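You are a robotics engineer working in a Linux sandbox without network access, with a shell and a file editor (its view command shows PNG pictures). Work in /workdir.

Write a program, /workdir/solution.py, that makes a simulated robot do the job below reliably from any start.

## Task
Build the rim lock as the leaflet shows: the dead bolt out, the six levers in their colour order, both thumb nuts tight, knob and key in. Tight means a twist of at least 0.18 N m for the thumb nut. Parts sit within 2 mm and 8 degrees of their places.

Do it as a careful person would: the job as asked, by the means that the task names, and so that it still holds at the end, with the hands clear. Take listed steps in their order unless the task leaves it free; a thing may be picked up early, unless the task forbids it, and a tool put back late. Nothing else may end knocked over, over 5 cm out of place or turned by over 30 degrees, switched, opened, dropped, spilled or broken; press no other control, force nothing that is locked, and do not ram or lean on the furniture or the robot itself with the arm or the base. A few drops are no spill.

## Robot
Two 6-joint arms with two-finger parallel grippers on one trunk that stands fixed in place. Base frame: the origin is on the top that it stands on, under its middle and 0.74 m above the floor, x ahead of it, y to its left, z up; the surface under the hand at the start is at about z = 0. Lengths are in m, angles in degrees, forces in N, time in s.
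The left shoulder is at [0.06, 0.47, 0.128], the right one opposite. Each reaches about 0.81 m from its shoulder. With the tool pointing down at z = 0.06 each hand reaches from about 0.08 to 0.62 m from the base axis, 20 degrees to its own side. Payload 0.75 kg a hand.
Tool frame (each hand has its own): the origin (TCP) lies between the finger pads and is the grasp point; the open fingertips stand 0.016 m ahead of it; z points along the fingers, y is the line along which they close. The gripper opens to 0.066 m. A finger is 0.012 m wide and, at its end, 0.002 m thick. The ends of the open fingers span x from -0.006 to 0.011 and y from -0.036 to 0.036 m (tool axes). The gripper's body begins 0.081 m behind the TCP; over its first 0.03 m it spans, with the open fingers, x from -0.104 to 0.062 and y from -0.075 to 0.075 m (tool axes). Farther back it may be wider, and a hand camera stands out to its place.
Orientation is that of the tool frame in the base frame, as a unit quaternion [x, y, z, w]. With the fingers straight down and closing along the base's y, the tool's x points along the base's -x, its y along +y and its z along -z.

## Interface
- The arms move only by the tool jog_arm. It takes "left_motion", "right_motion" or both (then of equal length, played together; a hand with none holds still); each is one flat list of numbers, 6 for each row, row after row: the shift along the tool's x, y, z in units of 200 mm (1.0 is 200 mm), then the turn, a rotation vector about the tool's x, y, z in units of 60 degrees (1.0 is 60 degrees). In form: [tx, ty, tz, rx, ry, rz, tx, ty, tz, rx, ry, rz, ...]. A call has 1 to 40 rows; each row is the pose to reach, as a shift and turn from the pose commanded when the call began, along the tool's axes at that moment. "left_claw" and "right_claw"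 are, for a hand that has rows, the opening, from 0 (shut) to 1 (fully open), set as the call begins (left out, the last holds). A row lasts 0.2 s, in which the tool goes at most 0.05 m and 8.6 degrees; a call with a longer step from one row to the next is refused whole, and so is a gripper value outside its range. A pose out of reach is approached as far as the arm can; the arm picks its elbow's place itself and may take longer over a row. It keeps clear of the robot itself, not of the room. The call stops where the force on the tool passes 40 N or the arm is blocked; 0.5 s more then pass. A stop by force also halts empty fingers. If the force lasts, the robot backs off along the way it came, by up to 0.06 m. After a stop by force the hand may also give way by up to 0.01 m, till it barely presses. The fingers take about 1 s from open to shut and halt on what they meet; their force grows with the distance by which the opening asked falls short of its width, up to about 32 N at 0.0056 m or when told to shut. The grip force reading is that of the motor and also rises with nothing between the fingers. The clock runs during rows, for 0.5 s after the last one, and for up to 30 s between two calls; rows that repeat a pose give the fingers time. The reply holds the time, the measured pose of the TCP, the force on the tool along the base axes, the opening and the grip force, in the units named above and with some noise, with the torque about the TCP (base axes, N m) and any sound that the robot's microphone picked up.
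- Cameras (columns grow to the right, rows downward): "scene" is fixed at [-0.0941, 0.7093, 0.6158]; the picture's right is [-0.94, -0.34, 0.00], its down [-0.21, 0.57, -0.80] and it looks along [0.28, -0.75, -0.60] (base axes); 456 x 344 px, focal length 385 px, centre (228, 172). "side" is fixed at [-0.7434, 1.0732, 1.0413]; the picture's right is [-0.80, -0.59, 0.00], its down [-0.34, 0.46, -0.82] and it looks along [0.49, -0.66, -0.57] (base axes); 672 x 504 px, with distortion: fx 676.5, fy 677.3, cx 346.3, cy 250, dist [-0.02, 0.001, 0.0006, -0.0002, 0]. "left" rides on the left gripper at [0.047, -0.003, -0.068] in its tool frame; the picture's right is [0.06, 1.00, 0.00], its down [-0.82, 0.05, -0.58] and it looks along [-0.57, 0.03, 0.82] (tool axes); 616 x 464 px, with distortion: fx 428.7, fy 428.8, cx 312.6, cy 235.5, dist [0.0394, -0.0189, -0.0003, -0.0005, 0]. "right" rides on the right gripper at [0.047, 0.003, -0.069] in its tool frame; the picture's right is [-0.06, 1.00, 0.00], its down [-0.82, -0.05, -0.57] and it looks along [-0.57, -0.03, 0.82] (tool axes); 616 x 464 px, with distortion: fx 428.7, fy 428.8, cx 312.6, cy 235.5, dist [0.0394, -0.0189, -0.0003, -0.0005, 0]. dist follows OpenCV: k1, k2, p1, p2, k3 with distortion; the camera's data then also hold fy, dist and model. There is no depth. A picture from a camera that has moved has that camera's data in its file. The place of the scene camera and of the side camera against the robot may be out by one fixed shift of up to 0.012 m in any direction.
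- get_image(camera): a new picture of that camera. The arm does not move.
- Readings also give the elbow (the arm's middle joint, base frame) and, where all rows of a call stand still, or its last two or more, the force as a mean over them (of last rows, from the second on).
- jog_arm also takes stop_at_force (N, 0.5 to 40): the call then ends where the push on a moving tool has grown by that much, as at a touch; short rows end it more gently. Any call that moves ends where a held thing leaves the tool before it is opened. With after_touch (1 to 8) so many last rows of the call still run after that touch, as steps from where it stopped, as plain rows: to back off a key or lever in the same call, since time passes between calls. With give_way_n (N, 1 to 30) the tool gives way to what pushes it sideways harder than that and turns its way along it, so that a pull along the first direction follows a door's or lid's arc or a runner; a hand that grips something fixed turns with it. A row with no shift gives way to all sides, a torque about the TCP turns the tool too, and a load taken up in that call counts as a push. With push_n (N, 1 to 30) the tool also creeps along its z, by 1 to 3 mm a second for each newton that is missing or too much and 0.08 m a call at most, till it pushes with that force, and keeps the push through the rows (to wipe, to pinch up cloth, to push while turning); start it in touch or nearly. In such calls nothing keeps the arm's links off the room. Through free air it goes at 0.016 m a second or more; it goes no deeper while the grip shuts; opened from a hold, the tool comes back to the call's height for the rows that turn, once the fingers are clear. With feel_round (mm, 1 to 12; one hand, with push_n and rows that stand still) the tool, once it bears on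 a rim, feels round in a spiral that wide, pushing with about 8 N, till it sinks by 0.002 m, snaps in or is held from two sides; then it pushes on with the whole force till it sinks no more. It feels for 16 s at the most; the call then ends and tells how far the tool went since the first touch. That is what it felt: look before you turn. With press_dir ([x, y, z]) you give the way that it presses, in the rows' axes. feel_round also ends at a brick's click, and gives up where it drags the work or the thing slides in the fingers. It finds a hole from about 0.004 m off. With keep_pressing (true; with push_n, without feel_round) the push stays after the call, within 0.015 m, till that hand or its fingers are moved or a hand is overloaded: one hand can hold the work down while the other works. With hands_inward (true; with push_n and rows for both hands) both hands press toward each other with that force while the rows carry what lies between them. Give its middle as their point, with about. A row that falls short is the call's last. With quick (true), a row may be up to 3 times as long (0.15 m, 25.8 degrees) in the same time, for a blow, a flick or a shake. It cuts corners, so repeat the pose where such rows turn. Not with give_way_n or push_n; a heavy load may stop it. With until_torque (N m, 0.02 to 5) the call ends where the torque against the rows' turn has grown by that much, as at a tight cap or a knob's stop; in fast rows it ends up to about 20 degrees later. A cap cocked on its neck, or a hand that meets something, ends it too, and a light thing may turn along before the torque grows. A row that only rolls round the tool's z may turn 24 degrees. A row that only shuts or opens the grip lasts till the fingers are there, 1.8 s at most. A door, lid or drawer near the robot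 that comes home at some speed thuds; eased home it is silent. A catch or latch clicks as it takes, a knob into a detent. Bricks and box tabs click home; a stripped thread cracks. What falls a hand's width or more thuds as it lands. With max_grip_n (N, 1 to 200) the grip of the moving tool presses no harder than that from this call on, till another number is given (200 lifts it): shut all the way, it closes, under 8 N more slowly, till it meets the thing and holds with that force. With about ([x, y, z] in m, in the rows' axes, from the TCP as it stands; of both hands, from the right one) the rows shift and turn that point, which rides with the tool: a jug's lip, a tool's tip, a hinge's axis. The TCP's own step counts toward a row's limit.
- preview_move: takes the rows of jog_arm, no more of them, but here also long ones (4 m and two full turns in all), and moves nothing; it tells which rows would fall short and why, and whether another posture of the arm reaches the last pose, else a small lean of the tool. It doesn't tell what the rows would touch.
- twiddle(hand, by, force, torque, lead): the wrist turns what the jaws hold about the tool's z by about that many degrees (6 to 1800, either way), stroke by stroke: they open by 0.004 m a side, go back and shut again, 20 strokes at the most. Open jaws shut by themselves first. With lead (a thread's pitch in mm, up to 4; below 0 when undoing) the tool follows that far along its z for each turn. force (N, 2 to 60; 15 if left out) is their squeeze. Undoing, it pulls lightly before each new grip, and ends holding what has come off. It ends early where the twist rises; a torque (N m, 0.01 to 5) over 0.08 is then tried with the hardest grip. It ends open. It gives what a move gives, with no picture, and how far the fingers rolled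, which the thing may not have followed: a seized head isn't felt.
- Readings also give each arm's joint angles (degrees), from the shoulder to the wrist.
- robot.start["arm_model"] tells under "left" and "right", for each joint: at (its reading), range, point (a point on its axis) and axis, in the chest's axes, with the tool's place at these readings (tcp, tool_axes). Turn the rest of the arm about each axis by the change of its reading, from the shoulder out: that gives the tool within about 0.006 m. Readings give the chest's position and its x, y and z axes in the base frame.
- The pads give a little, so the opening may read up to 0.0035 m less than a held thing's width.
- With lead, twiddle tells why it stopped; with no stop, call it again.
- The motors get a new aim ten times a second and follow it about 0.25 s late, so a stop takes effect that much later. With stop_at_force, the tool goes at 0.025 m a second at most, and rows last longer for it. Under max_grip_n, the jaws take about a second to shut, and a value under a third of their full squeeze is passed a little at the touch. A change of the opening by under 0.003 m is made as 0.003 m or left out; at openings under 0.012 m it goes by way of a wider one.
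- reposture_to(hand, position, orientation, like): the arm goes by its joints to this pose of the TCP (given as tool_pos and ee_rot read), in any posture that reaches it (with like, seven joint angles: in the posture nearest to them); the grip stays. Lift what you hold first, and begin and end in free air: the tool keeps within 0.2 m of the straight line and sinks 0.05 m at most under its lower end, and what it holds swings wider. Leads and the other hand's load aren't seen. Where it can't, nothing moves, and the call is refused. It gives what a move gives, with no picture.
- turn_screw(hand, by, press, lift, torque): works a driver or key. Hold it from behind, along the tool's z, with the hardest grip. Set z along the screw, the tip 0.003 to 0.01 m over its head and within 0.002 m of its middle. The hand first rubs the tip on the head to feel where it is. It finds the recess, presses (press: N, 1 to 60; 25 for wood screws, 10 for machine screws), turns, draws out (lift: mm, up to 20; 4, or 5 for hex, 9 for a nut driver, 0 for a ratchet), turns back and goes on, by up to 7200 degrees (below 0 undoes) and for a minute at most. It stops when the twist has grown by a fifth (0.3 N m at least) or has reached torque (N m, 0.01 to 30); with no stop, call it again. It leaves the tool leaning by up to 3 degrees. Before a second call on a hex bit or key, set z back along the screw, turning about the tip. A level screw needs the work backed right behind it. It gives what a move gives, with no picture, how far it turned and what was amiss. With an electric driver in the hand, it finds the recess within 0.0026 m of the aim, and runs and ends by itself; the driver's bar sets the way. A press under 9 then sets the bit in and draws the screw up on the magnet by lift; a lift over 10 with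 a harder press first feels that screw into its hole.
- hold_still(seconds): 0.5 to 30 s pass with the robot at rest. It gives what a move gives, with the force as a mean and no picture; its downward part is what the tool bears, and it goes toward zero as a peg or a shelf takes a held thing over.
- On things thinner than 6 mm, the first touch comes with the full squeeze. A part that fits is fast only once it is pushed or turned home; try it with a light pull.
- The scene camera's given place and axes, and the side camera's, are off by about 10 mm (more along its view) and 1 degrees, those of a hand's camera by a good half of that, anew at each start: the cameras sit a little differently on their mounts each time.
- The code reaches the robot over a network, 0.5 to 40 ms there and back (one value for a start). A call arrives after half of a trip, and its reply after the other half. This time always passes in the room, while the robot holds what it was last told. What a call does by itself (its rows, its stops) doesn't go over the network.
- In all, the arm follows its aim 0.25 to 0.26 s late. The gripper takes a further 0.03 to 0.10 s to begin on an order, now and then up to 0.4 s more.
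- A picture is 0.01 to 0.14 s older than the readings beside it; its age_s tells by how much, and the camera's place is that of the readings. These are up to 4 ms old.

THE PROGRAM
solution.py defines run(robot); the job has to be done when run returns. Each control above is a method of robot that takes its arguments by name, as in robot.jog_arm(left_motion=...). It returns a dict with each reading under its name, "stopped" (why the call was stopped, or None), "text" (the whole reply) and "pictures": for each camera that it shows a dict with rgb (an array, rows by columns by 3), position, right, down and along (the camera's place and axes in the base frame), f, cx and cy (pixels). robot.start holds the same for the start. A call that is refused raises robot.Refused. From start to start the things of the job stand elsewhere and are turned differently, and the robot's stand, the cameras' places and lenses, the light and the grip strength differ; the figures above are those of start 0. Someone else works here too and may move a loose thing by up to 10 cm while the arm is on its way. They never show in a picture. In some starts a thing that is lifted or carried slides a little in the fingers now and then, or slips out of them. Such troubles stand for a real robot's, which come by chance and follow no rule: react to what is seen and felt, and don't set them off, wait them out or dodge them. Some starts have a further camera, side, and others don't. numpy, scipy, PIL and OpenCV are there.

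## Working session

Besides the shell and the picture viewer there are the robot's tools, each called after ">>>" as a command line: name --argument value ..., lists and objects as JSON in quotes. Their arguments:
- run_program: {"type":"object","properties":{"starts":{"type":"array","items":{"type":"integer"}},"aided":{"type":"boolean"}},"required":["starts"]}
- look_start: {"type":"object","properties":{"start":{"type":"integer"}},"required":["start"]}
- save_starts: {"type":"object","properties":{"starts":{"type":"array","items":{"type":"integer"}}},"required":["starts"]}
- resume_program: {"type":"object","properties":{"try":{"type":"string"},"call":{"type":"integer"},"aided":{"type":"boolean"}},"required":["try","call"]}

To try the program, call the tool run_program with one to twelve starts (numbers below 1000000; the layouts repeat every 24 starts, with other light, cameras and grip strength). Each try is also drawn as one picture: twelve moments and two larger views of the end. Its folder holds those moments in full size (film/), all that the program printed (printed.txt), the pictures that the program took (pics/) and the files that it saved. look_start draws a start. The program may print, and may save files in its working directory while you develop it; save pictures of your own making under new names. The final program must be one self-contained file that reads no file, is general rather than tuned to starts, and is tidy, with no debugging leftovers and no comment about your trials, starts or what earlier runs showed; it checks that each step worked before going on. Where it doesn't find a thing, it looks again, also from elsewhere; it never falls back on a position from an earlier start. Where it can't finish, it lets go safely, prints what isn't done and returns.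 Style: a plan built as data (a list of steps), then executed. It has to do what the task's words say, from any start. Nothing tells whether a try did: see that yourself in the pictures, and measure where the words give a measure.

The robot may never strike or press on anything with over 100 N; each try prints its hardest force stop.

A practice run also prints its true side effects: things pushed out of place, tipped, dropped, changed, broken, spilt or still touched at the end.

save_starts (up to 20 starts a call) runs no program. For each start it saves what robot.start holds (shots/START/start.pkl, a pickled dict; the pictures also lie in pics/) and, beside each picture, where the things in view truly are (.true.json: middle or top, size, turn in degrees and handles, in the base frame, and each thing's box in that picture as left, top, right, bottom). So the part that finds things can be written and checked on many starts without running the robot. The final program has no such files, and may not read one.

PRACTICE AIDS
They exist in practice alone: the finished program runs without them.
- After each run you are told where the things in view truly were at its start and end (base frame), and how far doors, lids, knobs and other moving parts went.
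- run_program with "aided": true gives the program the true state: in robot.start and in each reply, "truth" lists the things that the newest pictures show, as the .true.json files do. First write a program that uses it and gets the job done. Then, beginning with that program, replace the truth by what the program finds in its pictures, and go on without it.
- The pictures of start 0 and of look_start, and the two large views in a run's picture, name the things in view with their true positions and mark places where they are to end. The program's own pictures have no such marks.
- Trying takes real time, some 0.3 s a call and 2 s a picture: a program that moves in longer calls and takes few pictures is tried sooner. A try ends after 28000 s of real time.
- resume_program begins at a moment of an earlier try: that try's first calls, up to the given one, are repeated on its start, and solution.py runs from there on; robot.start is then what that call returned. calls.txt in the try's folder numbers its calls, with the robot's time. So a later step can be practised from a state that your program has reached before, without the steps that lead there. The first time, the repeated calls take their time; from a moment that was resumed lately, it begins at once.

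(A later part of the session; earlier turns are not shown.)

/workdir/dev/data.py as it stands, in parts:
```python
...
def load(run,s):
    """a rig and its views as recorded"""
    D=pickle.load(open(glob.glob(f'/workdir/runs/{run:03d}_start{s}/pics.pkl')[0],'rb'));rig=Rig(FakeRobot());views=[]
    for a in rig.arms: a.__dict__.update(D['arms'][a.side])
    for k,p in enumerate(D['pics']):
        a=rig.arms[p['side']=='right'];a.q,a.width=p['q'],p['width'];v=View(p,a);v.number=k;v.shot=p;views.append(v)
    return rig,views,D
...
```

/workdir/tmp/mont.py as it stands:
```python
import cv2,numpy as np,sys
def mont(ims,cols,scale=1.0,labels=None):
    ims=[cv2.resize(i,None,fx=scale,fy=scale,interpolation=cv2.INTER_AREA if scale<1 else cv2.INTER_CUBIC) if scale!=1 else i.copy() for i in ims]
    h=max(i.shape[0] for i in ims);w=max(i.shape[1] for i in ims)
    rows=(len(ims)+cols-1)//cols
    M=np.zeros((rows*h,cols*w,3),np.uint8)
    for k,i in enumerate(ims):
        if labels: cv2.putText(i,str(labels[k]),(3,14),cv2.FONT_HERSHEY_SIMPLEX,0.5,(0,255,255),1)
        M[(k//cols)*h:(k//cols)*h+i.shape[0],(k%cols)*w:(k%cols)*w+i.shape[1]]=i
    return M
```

```bash
cd /workdir && cat src/20_picture* src/25_chart* dev/pv.py dev/lib.py dev/ed.py; nproc; free -g
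```

```text
# ---------------------------------------------------------------- pictures

class Fit:
    """A pose in the camera, what the picture alone says about it, and how well the edges matched."""

    def __init__(self, place, info=np.zeros((6, 6)), pull=np.zeros(6), score=0.0, count=0):
        self.place, self.info, self.pull, self.score, self.count = place, info, pull, score, count
        self.evidence = count * (score - 0.25)


class Picture:
    """An undistorted picture in which edge models are found."""

    def __init__(self, shot):
        self.focal = np.array([shot["f"], shot.get("fy", shot["f"])])
        self.centre = np.array([shot["cx"], shot["cy"]])
        self.size = shot["rgb"].shape[1::-1]
        lens = np.array([[self.focal[0], 0, self.centre[0]], [0, self.focal[1], self.centre[1]], [0, 0, 1]])
        maps = cv2.initUndistortRectifyMap(lens, np.array(shot.get("dist", np.zeros(5)), float), None, lens,
                                           self.size, cv2.CV_32FC1)
        raw = cv2.remap(shot["rgb"].astype(np.float32), *maps, cv2.INTER_CUBIC, borderMode=cv2.BORDER_REPLICATE)
        self.rgb = cv2.GaussianBlur(np.clip(raw, 0, 255), (0, 0), 0.8)
        self.slopes = [cv2.Scharr(self.rgb, cv2.CV_32F, *d) / 32 for d in ((1, 0), (0, 1))]
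        level = cv2.GaussianBlur(self.rgb.mean(axis=2), (0, 0), 2)
        self.grain = float(np.percentile(np.linalg.norm(self.slopes[0], axis=2), 35))
        self.faint = (0.5 + 1.6 * self.grain + 0.02 * level).astype(np.float32)
        axes = np.c_[shot["right"], shot["down"], shot["along"]]
        self.given = pose(Rotation.from_matrix(axes).as_matrix(), np.array(shot["position"]) * 1000)

    def project(self, points):
        return points[..., :2] / np.maximum(points[..., 2:], 1e-3) * self.focal + self.centre

    def rays(self, pixels):
        flat = (np.asarray(pixels, float) - self.centre) / self.focal
        return np.concatenate([flat, np.ones_like(flat[..., :1])], axis=-1)

    def inside(self, pixels, border=4):
        return np.all((pixels > border) & (pixels < np.array(self.size) - 1 - border), axis=-1)

    @staticmethod
    def read(layer, pixels):
        pixels = pixels.astype(np.float32)
        return cv2.remap(layer, pixels[..., 0], pixels[..., 1], cv2.INTER_LINEAR, borderMode=cv2.BORDER_REPLICATE)

    def clear(self, seen, blockers):
        """Which points, given in the camera, are in the picture and behind no blocker: (shape, place, margin)."""
        keep = (seen[:, 2] > 20) & self.inside(self.project(seen))
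        for other, where, margin in blockers:
            k = np.flatnonzero(keep)
            keep[k] = ~other.hides(inv(where)[:3, 3], apply(inv(where), seen[k]), margin)
        return keep

    def visible(self, shape, place, blockers=()):
        index, along = shape.seen_from(inv(place)[:3, 3])
        keep = self.clear(apply(place, shape.points(index, along)), blockers)
        return index[keep], along[keep]

    def outline(self, shape, place, index, along):
        """Pixels of edge samples, and the edges' normals there."""
        points = shape.points(index, along)
        pixels = self.project(apply(place, points))
        ahead = self.project(apply(place, points + 0.1 * unit(shape.edges[index, 1] - shape.edges[index, 0])))
        return points, pixels, unit(ahead - pixels)[:, ::-1] * [1, -1]

    def across(self, pixels, normals):
        """Slope across edges with these normals, and how sure it is (0 to 1) that one runs there."""
        gx, gy = (self.read(s, pixels) for s in self.slopes)
        nx, ny = normals[:, None, :1], normals[:, None, 1:]
        slope = np.linalg.norm(gx * nx + gy * ny, axis=-1)
        clean = np.maximum(slope - 1.2 * np.linalg.norm(gy * nx - gx * ny, axis=-1), 0) ** 2
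        return slope, clean / (clean + self.read(self.faint, pixels) ** 2)

    def edges_near(self, pixels, normals, reach):
        """For each sample the offsets of the edges found along its normal, and their weights."""
        offsets = np.arange(-int(reach) - 1, int(reach) + 2, dtype=float)
        slope, sure = self.across(pixels[:, None] + offsets[None, :, None] * normals[:, None], normals)
        a, b, c = slope[:, :-2], slope[:, 1:-1], slope[:, 2:]
        peak = (b > a) & (b >= c)
        fine = np.where(peak, 0.5 * (a - c) / np.minimum(a - 2 * b + c, -1e-6), 0)
        return offsets[1:-1] + fine, peak * sure[:, 1:-1]

    def rates(self, place, points, normals):
        """How many pixels each sample moves along its normal for a step of the shape in its own axes."""
        seen = apply(place, points)
        scaled = normals * self.focal / seen[:, 2:]
        g = np.c_[scaled, -np.sum(scaled * seen[:, :2], axis=1) / seen[:, 2]] @ place[:3, :3]
        return np.c_[g, np.radians(np.cross(points, g))]

    def fit(self, shape, start, cov, blockers=(), reach=6.0, prior=None):
        """Pulls the shape onto the edges within reach pixels, held to the prior pose by cov."""
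        stiff, prior = np.linalg.inv(cov), start if prior is None else prior
        place, index = start, None
        for width in [w for w in (16, 9, 5, 2.5) if w < reach] + [1.4, 0.8]:
            if index is None or width > 2:
                index, along = self.visible(shape, place, blockers)
            if len(index) < 8:
                return Fit(start)
            points, pixels, normals = self.outline(shape, place, index, along)
            offsets, sure = self.edges_near(pixels, normals, 2.5 * width + 1)
            rates, rows = self.rates(place, points, normals), np.arange(len(index))
            # the samples of one edge err together, and so count for less than their number
            share = 1 / (0.25 + 0.03 * np.bincount(index)[index]) / max(1.0, (width / 2) ** 2)
            away, step = to_step(inv(prior) @ place), np.zeros(6)
            for _ in range(5):
                miss = offsets - (rates @ step)[:, None]
                weights = sure / (1 + (miss / width) ** 2) ** 2
                best = weights.argmax(axis=1)
                w = weights[rows, best] * share
                info = rates.T @ (rates * w[:, None])
                step = np.linalg.solve(info + stiff, rates.T @ (w * offsets[rows, best]) - stiff @ away)
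            place = place @ from_step(step)
        miss = offsets[rows, best] - rates @ step
        score = np.mean(sure[rows, best] * np.exp(-0.5 * (miss / 0.9) ** 2))
        return Fit(place, info, rates.T @ (w * miss), float(score), len(index))

    def slide(self, shape, place, reach, blockers=(), keep=1):
        """The best places of the shape when it is shifted across the view by up to reach pixels."""
        index, along = self.visible(shape, place, blockers)
        if len(index) < 8:
            return []
        pick = np.linspace(0, len(index) - 1, min(len(index), 260)).astype(int)
        points, pixels, normals = self.outline(shape, place, index[pick], along[pick])
        steps = np.arange(-reach, reach + 1, 2.0)
        shifts = np.stack(np.meshgrid(steps, steps), axis=-1).reshape(-1, 2)
        score = self.across(pixels[:, None] + shifts[None], normals)[1].mean(axis=0).reshape(len(steps), -1)
        peaks = np.flatnonzero(score >= cv2.dilate(score, np.ones((5, 5), np.uint8)))
        depth = apply(place, points)[:, 2].mean()
        return [(score.flat[k], at(*(shifts[k] / self.focal * depth), 0) @ place)
                for k in peaks[np.argsort(-score.flat[peaks])[:keep]]]


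SIGHT = 520  # as far as the hands' cameras are trusted


class Chart:
    """Pictures laid flat on a level plane, as maps of how surely an edge of each direction runs there."""

    DIRECTIONS = 12

    def __init__(self, views, centre, reach, cell, things, bold=1.0):
        self.centre, self.cell, self.half = np.array(centre, float), cell, int(np.ceil(reach / cell))
        self.eye = views[0].camera[:3, 3] if len(views) == 1 else self.centre + [0, 0, 1e5]
        steps = np.arange(-self.half, self.half + 1) * cell
        grid = self.centre + np.stack([*np.meshgrid(steps, steps), np.zeros((len(steps),) * 2)], axis=-1)
        self.maps = count = 0
        for view in views:
            seen = apply(inv(view.camera), grid)
            coarse = seen[::3, ::3].reshape(-1, 3)
            valid = view.clear(coarse, view.blockers(things)) & (np.linalg.norm(coarse, axis=1) < SIGHT)
            valid = cv2.erode(valid.reshape(seen[::3, ::3].shape[:2]).astype(np.uint8), None)
            valid = cv2.resize(valid, grid.shape[:2], interpolation=cv2.INTER_NEAREST)
            self.maps, count = self.maps + self.edge_maps(view, seen, valid, bold), count + valid
        self.maps = np.where(count > 0, self.maps / np.maximum(count, 1), 0.1).astype(np.float32)

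    def edge_maps(self, view, seen, valid, bold):
        blur = 0.5 * self.cell * view.focal[0] / (1.2 * abs(view.camera[2, 3] - self.centre[2]))
        rgb = view.read(cv2.GaussianBlur(view.rgb, (0, 0), blur) if blur > 0.7 else view.rgb, view.project(seen))
        gx, gy = (cv2.Scharr(rgb, cv2.CV_32F, *d) / 32 for d in ((1, 0), (0, 1)))
        faint = bold * (0.6 + 1.6 * view.grain / max(1.0, blur) + 0.025 * rgb.mean(axis=2))
        xx, xy, yy = (np.sum(a * b, axis=2) for a, b in ((gx, gx), (gx, gy), (gy, gy)))
        angles = (np.arange(self.DIRECTIONS) * np.pi / self.DIRECTIONS).astype(np.float32)[:, None, None]
        slopes = np.sqrt(np.abs(xx * np.cos(angles) ** 2 + xy * np.sin(2 * angles) + yy * np.sin(angles) ** 2))
        clean = np.maximum(slopes - 1.3 * np.roll(slopes, self.DIRECTIONS // 2, axis=0), 0) ** 2
        maps = []
        for sure in (clean / (clean + faint ** 2) * valid).astype(np.float32):
            sure = cv2.GaussianBlur(cv2.dilate(sure, np.ones((2, 2), np.uint8), anchor=(0, 0)), (0, 0), 0.7)
            sure = cv2.warpAffine(sure, np.float32([[1, 0, 0.5], [0, 1, 0.5]]), sure.shape)
            maps.append((sure - 0.7 * cv2.GaussianBlur(sure, (0, 0), 6)) * valid)
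        return np.array(maps)

    def flatten(self, points):
        """Where points in the room show on the chart, in cells."""
        rays = points - self.eye
        flat = self.eye + rays * ((self.centre[2] - self.eye[2]) / rays[:, 2:])
        return (flat - self.centre)[:, :2] / self.cell + self.half

    def sweep(self, shape, places, reach, keep=3):
        """The best matches, as (score, place), when each of the places is shifted level by up to reach."""
        n, found = int(np.ceil(reach / self.cell)), []
        maps = np.pad(self.maps, ((0, 0), (n, n), (n, n)), constant_values=0.1)
        for place in places:
            index, along = shape.seen_from(apply(inv(place), self.eye), most=160)
            cells = self.flatten(apply(place, shape.points(index, along)))
            ahead = self.flatten(apply(place, shape.points(index, along + 0.01))) - cells
            bins = np.round(np.arctan2(ahead[:, 0], -ahead[:, 1]) / np.pi * self.DIRECTIONS).astype(int)
            score = np.zeros((2 * n + 1, 2 * n + 1), np.float32)
            for (x, y), k in zip(np.clip(np.round(cells).astype(int), 0, 2 * self.half), bins % self.DIRECTIONS):
                score += maps[k, y:y + 2 * n + 1, x:x + 2 * n + 1]
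            peaks = np.argwhere(score >= cv2.dilate(score, np.ones((7, 7), np.uint8)))
            for y, x in peaks[np.argsort(-score[tuple(peaks.T)])[:keep]]:
                found.append((score[y, x] / max(len(index), 1), at((x - n) * self.cell, (y - n) * self.cell, 0) @ place))
        return sorted(found, key=lambda match: -match[0])


# pv.py run idx... : pictures of a run with believed places overlaid (append r for raw)
exec(open('/workdir/dev/data.py').read())
K=kinds();D=pickle.load(open(glob.glob(f'/workdir/runs/{sys.argv[1]}*/pics.pkl')[0],'rb'));ims=[];lab=[]
for a in sys.argv[2:]:
    k=int(a.rstrip('rzo'));p=D['pics'][k];pic=Picture(p);items=[]
    if 'o' in a:
        items=[(K[n].shape if n in K else case_shape(),inv(p['cam'])@M) for n,M in p['places'] if M is not None and (n in K or n=='case') and not(p['held'] and p['held'][0]==n) and np.linalg.norm((inv(p['cam'])@M)[:3,3])<250]
        if p['held']: items.append((K[p['held'][0]].shape,inv(p['Y'])@p['held'][1]))
    ims.append(overlay(pic,items,2,(130,40,490,312) if 'z' in a else None));lab.append(a)
n=len(ims);cols=1 if n==1 else 2 if n<=4 else 3;w=1500//cols if n>1 else 1100
cv2.imwrite('/workdir/tmp/a.png',fitmont(ims,cols,w,w*3//4,lab))
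import glob,pickle,json,sys,os
for _f in sorted(glob.glob('/workdir/src/[0-9]*.py')):
    exec(compile(open(_f).read(),_f,'exec'))
sys.path.insert(0,'/workdir/tmp')
from mont import mont
np.set_printoptions(precision=2,suppress=True,linewidth=220)
def overlay(pic,items,scale=2,crop=None,gain=None,blockers=()):
    im=pic.rgb[:,:,::-1]
    if gain is None: gain=min(3,235/np.percentile(im,98))
    im=np.clip(im*gain,0,255).astype(np.uint8)
    im=cv2.resize(im,None,fx=scale,fy=scale,interpolation=cv2.INTER_CUBIC)
    allp=[]
    for k,(sh,M) in enumerate(items):
        i,a=pic.visible(sh,M,blockers)
        if not len(i): continue
        _,px,_=pic.outline(sh,M,i,a); allp.append(px)
        for u in px: cv2.circle(im,tuple(np.round(((u+.5)*scale-.5)*16).astype(int)),12,[(0,0,255),(0,255,0),(255,0,255),(255,255,0)][k%4],-1,cv2.LINE_AA,4)
    if crop=='auto' and allp:
        a=np.vstack(allp); crop=(max(0,a[:,0].min()-15),max(0,a[:,1].min()-15),a[:,0].max()+15,a[:,1].max()+15)
    if crop is not None and crop!='auto':
        x0,y0,x1,y1=[int(c*scale) for c in crop]; im=im[y0:y1,x0:x1]
    return im
def fitmont(ims,cols,w,h,labels=None):
    out=[]
    for i in ims:
        s=min(w/i.shape[1],h/i.shape[0]); out.append(cv2.resize(i,None,fx=s,fy=s,interpolation=cv2.INTER_AREA if s<1 else cv2.INTER_CUBIC))
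    return mont(out,cols,1,labels)
def learn(make,par,views,fixed=(),widths=(4,3,2,1.4,1,1,.8,.8),sig=3.,posecov=None,verbose=True):
    """views: list of [pic, place, blockers]; refines shape parameters and poses together"""
    par=dict(par);p0=dict(par);names=[k for k in par if k not in fixed]
    for width in widths:
        sh=make(par); alt=[make({**par,k:par[k]+.01}) for k in names]
        n=len(names);H=np.eye(n)/sig**2;g=np.array([(p0[k]-par[k])/sig**2 for k in names]);back=[];sc=[]
        for v in views:
            pic,M,bl=v[:3]
            i,a=pic.visible(sh,M,bl)
            if len(i)<8: back.append(None);sc.append(0);continue
            X,px,nr=pic.outline(sh,M,i,a)
            off,sure=pic.edges_near(px,nr,2.5*width+1)
            W=sure/(1+(off/width)**2)**2;b=W.argmax(1);r=np.arange(len(i));w=W[r,b]/(0.25+0.03*np.bincount(i)[i]);o=off[r,b]
            sc.append(np.mean(sure[r,b]*np.exp(-.5*(o/.9)**2)))
            J=pic.rates(M,X,nr)
            S=np.stack([np.sum((pic.project(apply(M,s.points(i,a)))-px)*nr,1)/.01 for s in alt],1) if n else np.zeros((len(i),0))
            A=J.T@(J*w[:,None])+np.linalg.inv(spread(5,5,5,3,3,3) if posecov is None else posecov);B=J.T@(S*w[:,None]);Ai=np.linalg.inv(A);c=J.T@(w*o)
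            H+=S.T@(S*w[:,None])-B.T@Ai@B;g+=S.T@(w*o)-B.T@Ai@c;back.append((Ai,B,c))
        d=np.linalg.solve(H,g) if n else np.zeros(0)
        for k,x in zip(names,d): par[k]+=x
        for v,bk in zip(views,back):
            if bk: v[1]=v[1]@from_step(bk[0]@(bk[2]-bk[1]@d))
    if verbose:
        sd=np.sqrt(np.diag(np.linalg.inv(H))) if n else []
        print(' '.join(f'{k}={par[k]:.2f}'+(f'(±{s:.1f})' if s>.15 else '') for k,s in zip(names,sd)));print('scores',np.round(sc,2))
    return par
def pnp(pic,X,u):
    K=np.array([[pic.focal[0],0,pic.centre[0]],[0,pic.focal[1],pic.centre[1]],[0,0,1]])
    ok,r,t=cv2.solvePnP(np.array(X,float),np.array(u,float),K,np.array([0.0394,-0.0189,-0.0003,-0.0005,0]),flags=cv2.SOLVEPNP_SQPNP)
    return pose(cv2.Rodrigues(r)[0],t.ravel())
def backproject(pic,M,u,z):
    Mi=inv(M);d=pic.rays(u)@Mi[:3,:3].T;e=Mi[:3,3]
    return e+d*((z-e[2])/d[...,2])[...,None]
def rectify(pic,M,x0,x1,y0,y1,z,res=8,grid=10,gain=None):
    xs=np.arange(x0,x1,1/res);ys=np.arange(y1,y0,-1/res)
    G=np.stack([*np.meshgrid(xs,ys),np.full((len(ys),len(xs)),z)],-1)
    u=pic.project(apply(M,G)).astype(np.float32)
    im=cv2.remap(pic.rgb,u[...,0],u[...,1],cv2.INTER_CUBIC)[:,:,::-1]
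    if gain is None: gain=min(3,235/np.percentile(im,98))
    im=np.ascontiguousarray(np.clip(im*gain,0,255).astype(np.uint8))
    if grid:
        for x in range(int(np.ceil(x0/grid))*grid,int(x1)+1,grid):
            cv2.putText(im,str(x),(int((x-x0)*res)-8,12),0,.4,(0,255,255),1)
            for y in range(int(np.ceil(y0/grid))*grid,int(y1)+1,grid): cv2.drawMarker(im,(int((x-x0)*res),int((y1-y)*res)),(0,0,255),cv2.MARKER_CROSS,5)
        for y in range(int(np.ceil(y0/grid))*grid,int(y1)+1,grid): cv2.putText(im,str(y),(0,int((y1-y)*res)+4),0,.4,(0,255,255),1)
    return im
def plot(series,w=900,h=330,title='',ylim=None,xlim=None):
    """series: (x,y,colour,radius or 0 for line)"""
    im=np.full((h,w,3),255,np.uint8)
    X=np.concatenate([s[0] for s in series]);Y=np.concatenate([s[1] for s in series])
    x0,x1=xlim or (X.min(),X.max());y0,y1=ylim or (Y.min(),Y.max())
    P=lambda x,y:(int(40+(x-x0)/(x1-x0+1e-9)*(w-50)),int(h-20-(y-y0)/(y1-y0+1e-9)*(h-35)))
    for lo,hi,ax in((y0,y1,1),(x0,x1,0)):
        st=10**np.floor(np.log10((hi-lo)/4+1e-9));st*=5 if (hi-lo)/st>20 else 2 if (hi-lo)/st>10 else 1
        for v in np.arange(np.ceil(lo/st)*st,hi,st):
            a,b=(P(x0,v),P(x1,v)) if ax else (P(v,y0),P(v,y1));cv2.line(im,a,b,(220,220,220));cv2.putText(im,f'{v:.3g}' if abs(v)>1e-9 else '0',(0,a[1]+4) if ax else (a[0]-8,h-4),0,.4,(0,0,0))
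    for x,y,c,r in series:
        p=[P(a,b) for a,b in zip(x,y)]
        if np.isscalar(r) and r==0:
            for a,b in zip(p,p[1:]): cv2.line(im,a,b,c,1,cv2.LINE_AA)
        else:
            for a,rr in zip(p,np.broadcast_to(r,len(p))): cv2.circle(im,a,int(rr),c,-1,cv2.LINE_AA)
    cv2.putText(im,title,(45,12),0,.5,(0,0,0));return im
def sub(f,a,b):
    f='/workdir/'+f;s=open(f).read();assert s.count(a)==1,(f,a,s.count(a));open(f,'w').write(s.replace(a,b))
2
               total        used        free      shared  buff/cache   available
Mem:               3           0           3           0           0           3
Swap:              0           0           0
```

```bash
cd /workdir && du -sh runs shots tmp pics; df -h . | tail -1; ls runs; ls runs/021_start0; ls runs/021_start0/pics | head -5; ls runs/021_start0/pics | wc -l; du -sh runs/021_start0/*; tail -3 runs/021_start0/log.txt; cat runs/021_start0/pics/005_*.json | head -c 900; sed -n 1,40p dev/data.py
```

```text
1.2G	runs
109M	shots
9.4M	tmp
4.0K	pics
/dev/vda        252G  2.7G   79G   4% /
003_start0
004_start0
005_start0
006_start0
007_start0
007_start1
008_start0
009_start0
010_start0
010_start101
010_start202
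010_start303
011_start0
011_start12
011_start13
011_start20
011_start8
012_start1
013_start1
013_start12
013_start13
013_start16
013_start17
013_start19
013_start20
013_start22
013_start23
013_start4
013_start6
013_start9
014_start0
015_start0
016_start0
017_start0
018_start0
019_start0
020_start0
021_start0
calls.txt
film
film.png
log.txt
pics
pics.pkl
printed.txt
solution.py
state11.pkl
state12.pkl
state13.pkl
state14.pkl
state15.pkl
state16.pkl
state17.pkl
texts.txt
000_left.json
000_left.png
000_right.json
000_right.png
000_scene.json
170
12K	runs/021_start0/calls.txt
2.4M	runs/021_start0/film
1.2M	runs/021_start0/film.png
24K	runs/021_start0/log.txt
26M	runs/021_start0/pics
67M	runs/021_start0/pics.pkl
4.0K	runs/021_start0/printed.txt
108K	runs/021_start0/solution.py
40K	runs/021_start0/state11.pkl
40K	runs/021_start0/state12.pkl
40K	runs/021_start0/state13.pkl
40K	runs/021_start0/state14.pkl
40K	runs/021_start0/state15.pkl
40K	runs/021_start0/state16.pkl
40K	runs/021_start0/state17.pkl
368K	runs/021_start0/texts.txt
  truth door knob [0.212, -0.018, 0.048] -103.0 0
==== step 17 call 517
cpu 53.018678707 real 1092.8814463615417
exec(open('/workdir/dev/lib.py').read())
_D={}
def run11(s):
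    if s not in _D: _D[s]=pickle.load(open(f'/workdir/runs/011_start{s}/pics.pkl','rb'))
    return _D[s]
def raw(p,gain=None):
    im=p['rgb'][:,:,::-1].astype(float)
    if gain is None: gain=min(3,235/np.percentile(im,99))
    return np.clip(im*gain,0,255).astype(np.uint8)
def crop(p,c,half,scale=3,gain=None):
    pic=Picture(p);u=pic.project(apply(inv(p['cam']),np.array(c,float)))
    h=half*pic.focal[0]/np.linalg.norm(p['cam'][:3,3]-c)
    s=scale
    M=np.array([[s/(2*h),0,-(u[0]-h)*s/(2*h)],[0,s/(2*h),-(u[1]-h)*s/(2*h)]])
    im=cv2.warpAffine(p['rgb'][:,:,::-1].copy(),M,(s,s),flags=cv2.INTER_CUBIC).astype(float)
    if gain is None: gain=min(3,235/np.percentile(im,99))
    return np.clip(im*gain,0,255).astype(np.uint8)
def truth(s):
    T={}
    for p in run11(s)['pics']:
        for t in p['truth'] or []:
            L=T.setdefault(t['name'],[]);c=np.array(t['centre'])*1000
            if all(np.linalg.norm(c-o['c'])>8 for o in L): L.append(dict(t,c=c))
    return T
def aimed(p,T):
    L=T[p['tag']];cam=p['cam']
    return min(L,key=lambda t:np.linalg.norm(t['c']-cam[:3,3]))
def views_of(s,idx,place,shape,extra=(),reach=24,cov=spread(3,3,3,1.5,1.5,1.5)):
    V=[]
    for i in idx:
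        p=run11(s)['pics'][i];pic=Picture(p);bl=[(fingers_bulk(p['width']),inv(p['Y']),1.5)]+[(sh,inv(p['cam'])@M,m) for sh,M,m in extra]
        M=inv(p['cam'])@place
        c=[pic.fit(shape,m,cov,bl,reach=8) for _,m in pic.slide(shape,M,reach,bl,3)]
        if not c: continue
        f=max(c,key=lambda f:f.score);V.append([pic,f.place,bl,p])
    return V
def show(V,sh,name='tmp/a.png',cols=4,w=450,h=330):
    cv2.imwrite(name,fitmont([overlay(v[0],[(sh,v[1])],4,'auto',blockers=v[2]) for v in V],cols,w,h))
def worlds(V,ref):
    for v in V: print(to_step(inv(ref)@v[3]['cam']@v[1]).round(1))cat: 'runs/021_start0/pics/005_*.json': No such file or directory
```

```bash
cd /workdir && grep -n "==== step 16" -A75 runs/021_start0/log.txt | cut -c1-170
```

```text
211:==== step 16 knob call 432 cpu 49 real 917
212-[434 p73] inspect knob 1 False False
213-[437 p74] inspect knob 2 0.67 [262.72 -63.95   0.35   0.16   0.35  15.07]
214-[437 p74] move ('right', np.float64(0.1), 53.8, 45.8, 0, 0, 0)
215-[441 p75] knob 0.77 331 [-0.28 -1.17  1.26 -0.22  0.09  0.73]
216-[445 p75] before grip [ 0.64  0.26  0.15 -0.02 -0.04  0.06]
217-[447 p75] after grip [ 0.37  0.15  0.19  0.   -0.08  0.06] 38.2
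218-[450 p76] in hand 0.74 0.74 0.74 273 [ 0.98  0.1   0.42 -0.39  0.14  0.3 ]
219-[450 p76] case 0.68 235 [ 0.14 -0.   -0.76  0.11  0.16  0.03]
220-[450 p76] follower 0.0 0 [ 0.  0.  0.  0.  0. -0.]
221-[452 p76] over [ -0.44  -0.67 -37.3    0.44   1.01   0.  ] 0 45
222-[453 p76]   lower 0 [ -1.03   0.21 -30.77   0.53   0.89  -0.  ] [1.4 5.5 0.7]
223-[454 p76]   lower 0 [ -0.89   0.31 -24.77   0.5    0.62   0.03] [1.8 4.2 0.3]
224-[455 p76]   lower 0 [ -0.27   0.43 -19.72   0.4    0.26   0.01] [2.1 4.1 3.8]
225-[456 p76]   lower 0 [  0.27   0.26 -19.8    0.17  -0.39  -0.03] [1.6 1.2 8.2]
226-[457 p76]   lower 1 [  0.35   0.26 -19.8    0.16  -0.4   -0.03] [ 0.3 -0.2  5.8]
227-[459 p76]   lower 2 [  0.43  -0.09 -19.72   0.03  -0.24  -0.03] [-0.2 -3.2  5.8]
228-[461 p76]   lower 3 [  1.13  -0.25 -19.84  -0.11  -0.29   0.18] [0.2 1.2 6. ]
229-[463 p76]   lower 4 [  0.93   0.04 -19.74  -0.26  -0.14   0.31] [-0.1 -2.1  7.2]
230-[465 p77] in hand 0.72 0.71 0.72 275 [ 0.05 -0.03 -0.   -0.02  1.9   0.88]
231-[465 p77] case 0.66 225 [-0.38 -0.18  0.    0.06  0.17  0.05]
232-[465 p77] follower 0.0 0 [0. 0. 0. 0. 0. 0.]
233-[466 p77] over [ -0.47  -0.08 -38.19   0.71   1.5    0.06] 0 45
234-[467 p77]   lower 0 [  0.22   0.27 -34.19   0.72   1.19   0.06] [2.1 4.2 0.6]
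235-[468 p77]   lower 0 [  0.44  -0.05 -33.39   0.61   1.13   0.04] [2.4 3.2 3.2]
236-[469 p77]   lower 1 [ -1.46   0.61 -28.38   0.66   1.32  -0.  ] [ 1.3  2.5 -0.9]
237-[470 p77]   lower 0 [ -0.63   0.21 -23.68   0.6    0.92   0.04] [ 0.2  3.4 -0.2]
238-[471 p77]   lower 0 [ -0.41   0.52 -19.51   0.52   0.63  -0.  ] [1.4 4.1 4. ]
239-[472 p77]   lower 0 [  0.03   0.19 -19.49   0.26  -0.13   0.01] [0.7 2.1 9.3]
240-[473 p77]   lower 1 [  0.11   0.19 -19.5    0.26  -0.14   0.  ] [-1.9 -3.   4.6]
241-[475 p77]   lower 2 [  0.67  -0.68 -19.73   0.08  -0.15   0.17] [ 0.6 -1.4  2.6]
242-[477 p77]   lower 3 [  0.26  -0.16 -19.73   0.12  -0.05   0.01] [ 0.3 -2.2  3.8]
243-[479 p77]   lower 4 [  0.8   -0.85 -19.75   0.06  -0.18   0.58] [-1.5 -3.6  2.4]
244-[481 p78] in hand 0.69 0.7 0.69 283 [ 0.07 -0.01 -0.05 -0.16  1.79  0.87]
245-[481 p78] case 0.68 239 [ 0.53  0.18 -0.16  0.11 -0.   -0.04]
246-[481 p78] follower 0.0 0 [0. 0. 0. 0. 0. 0.]
247-[483 p78] over [ -0.68   0.59 -40.1    0.75   0.9    0.09] 0 45
248-[484 p78]   lower 0 [ -0.72   0.14 -37.94   0.64   0.78   0.08] [1.4 3.4 0.1]
249-[485 p78]   lower 0 [ -0.14   0.21 -34.68   0.64   0.51   0.1 ] [1.8 2.6 1.6]
250-[486 p78]   lower 0 [  0.98  -0.34 -33.94   0.48   0.27   0.06] [1.1 1.4 2. ]
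251-[487 p78]   lower 1 [  0.98  -0.34 -33.94   0.48   0.27   0.06] [0.2 0.4 2. ]
252-[489 p78]   lower 2 [  0.21   0.49 -31.03   0.6    0.66   0.46] [-0.9 -2.  -0.8]
253-[490 p78]   lower 0 [ -0.27   0.11 -27.21   0.5    0.64   0.37] [1.4 4.6 0.8]
254-[491 p78]   lower 0 [  0.06   0.23 -20.74   0.45   0.23   0.27] [1.5 3.5 0.7]
255-[492 p78]   lower 0 [  0.72  -0.06 -19.94   0.36   0.24   0.01] [-3.1 -7.7  5.9]
256-[493 p78]   lower 1 [  0.69   0.07 -19.77   0.41   0.39   0.  ] [-2.  -4.5  1.5]
257-[495 p78]   lower 2 [  1.51  -0.29 -19.65   0.28   0.3    0.03] [-0.9 -1.5  3.5]
258-[497 p78]   lower 3 [  1.06  -0.78 -19.43   0.24   0.47   0.42] [-0.5 -1.1  0.1]
259-[499 p78]   lower 4 [  1.42  -0.62 -18.52   0.25   0.5    0.1 ] [-1.7 -3.6  1.7]
260-[501 p79] in hand 0.69 0.73 0.69 292 [ 0.07 -0.03 -0.04 -0.15  1.93  1.34]
261-[501 p79] case 0.68 239 [ 0.01 -0.04  0.11  0.07 -0.02  0.02]
262-[501 p79] follower 0.0 0 [ 0.  0.  0.  0.  0. -0.]
263-[505 p79] over [  0.04  -0.6  -39.38   0.97   1.3    0.13] 0 45
264-[506 p79]   lower 0 [ -1.96   0.98 -33.57   1.23   1.44   0.15] [0.9 3.6 0. ]
265-[507 p79]   lower 0 [ -1.26   0.45 -29.35   1.02   1.1    0.08] [1.3 4.3 0.8]
266-[508 p79]   lower 0 [ -0.94   0.01 -23.36   0.81   0.72   0.02] [0.7 3.4 0.8]
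267-[509 p79]   lower 0 [ -1.26   0.59 -14.82   0.77   0.29  -0.01] [1.5 2.8 0.3]
268-[510 p79]   lower 0 [-0.37  0.45 -8.83  0.8   0.37 -0.05] [ 0.2 -0.3  0.9]
269-[511 p79]   lower 0 [ 0.1   0.34 -4.43  0.87  0.59 -0.05] [-0.2 -0.3  1.3]
270-[512 p79]   lower 0 [ 0.14 -0.06 -1.39  0.65  0.18 -0.11] [0.7 2.6 6.6]
271-[513 p79]   lower 0 [ 0.23 -0.06 -1.39  0.65  0.17 -0.11] [-1.2 -3.4  5.8]
272-[517 p80] case 0.72 114 [-0.33  0.28 -0.49 -0.29  0.01  0.1 ]
273-[517 p80] knob 0.77 298 [ 0.48  0.25  1.96  0.1  -0.43 -0.03]
274-[517 p80] seated [ 0.08  0.15  1.96  0.1  -0.43 -0.03] 1.0
275-  truth knob follower [0.212, -0.015, 0.021] -103.0 0
276-  truth door knob [0.212, -0.018, 0.048] -103.0 0
277-==== step 17 call 517
278-cpu 53.018678707 real 1092.8814463615417
```

```bash
cd /workdir && ls runs/021_start0/pics | tail -6; python3 - <<'E'
import pickle,cv2,numpy as np
D=pickle.load(open('runs/021_start0/pics.pkl','rb'))
p=D['pics'][-1];print(p['call'],p['side'],[k for k in p])
import glob
f=sorted(glob.glob('runs/021_start0/pics/*right.png'))[-1];print(f,np.abs(cv2.imread(f)[:,:,::-1].astype(int)-p['rgb']).max())
E
tail -3 runs/021_start0/calls.txt; python3 dev/pv.py 021 76oz 79oz 75o 80o
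```

```text
531_right.json
531_right.png
551_right.json
551_right.png
568_right.json
568_right.png
517 right ['position', 'right', 'down', 'along', 'f', 'cx', 'cy', 'fy', 'dist', 'model', 'age_s', 'rgb', 'side', 'q', 'width', 'truth', 'Y', 'cam', 'call', 'held', 'places']
runs/021_start0/pics/568_right.png 0
516 914.3 s jog_arm
517 914.4 s get_image
518 917.9 s jog_arm
```

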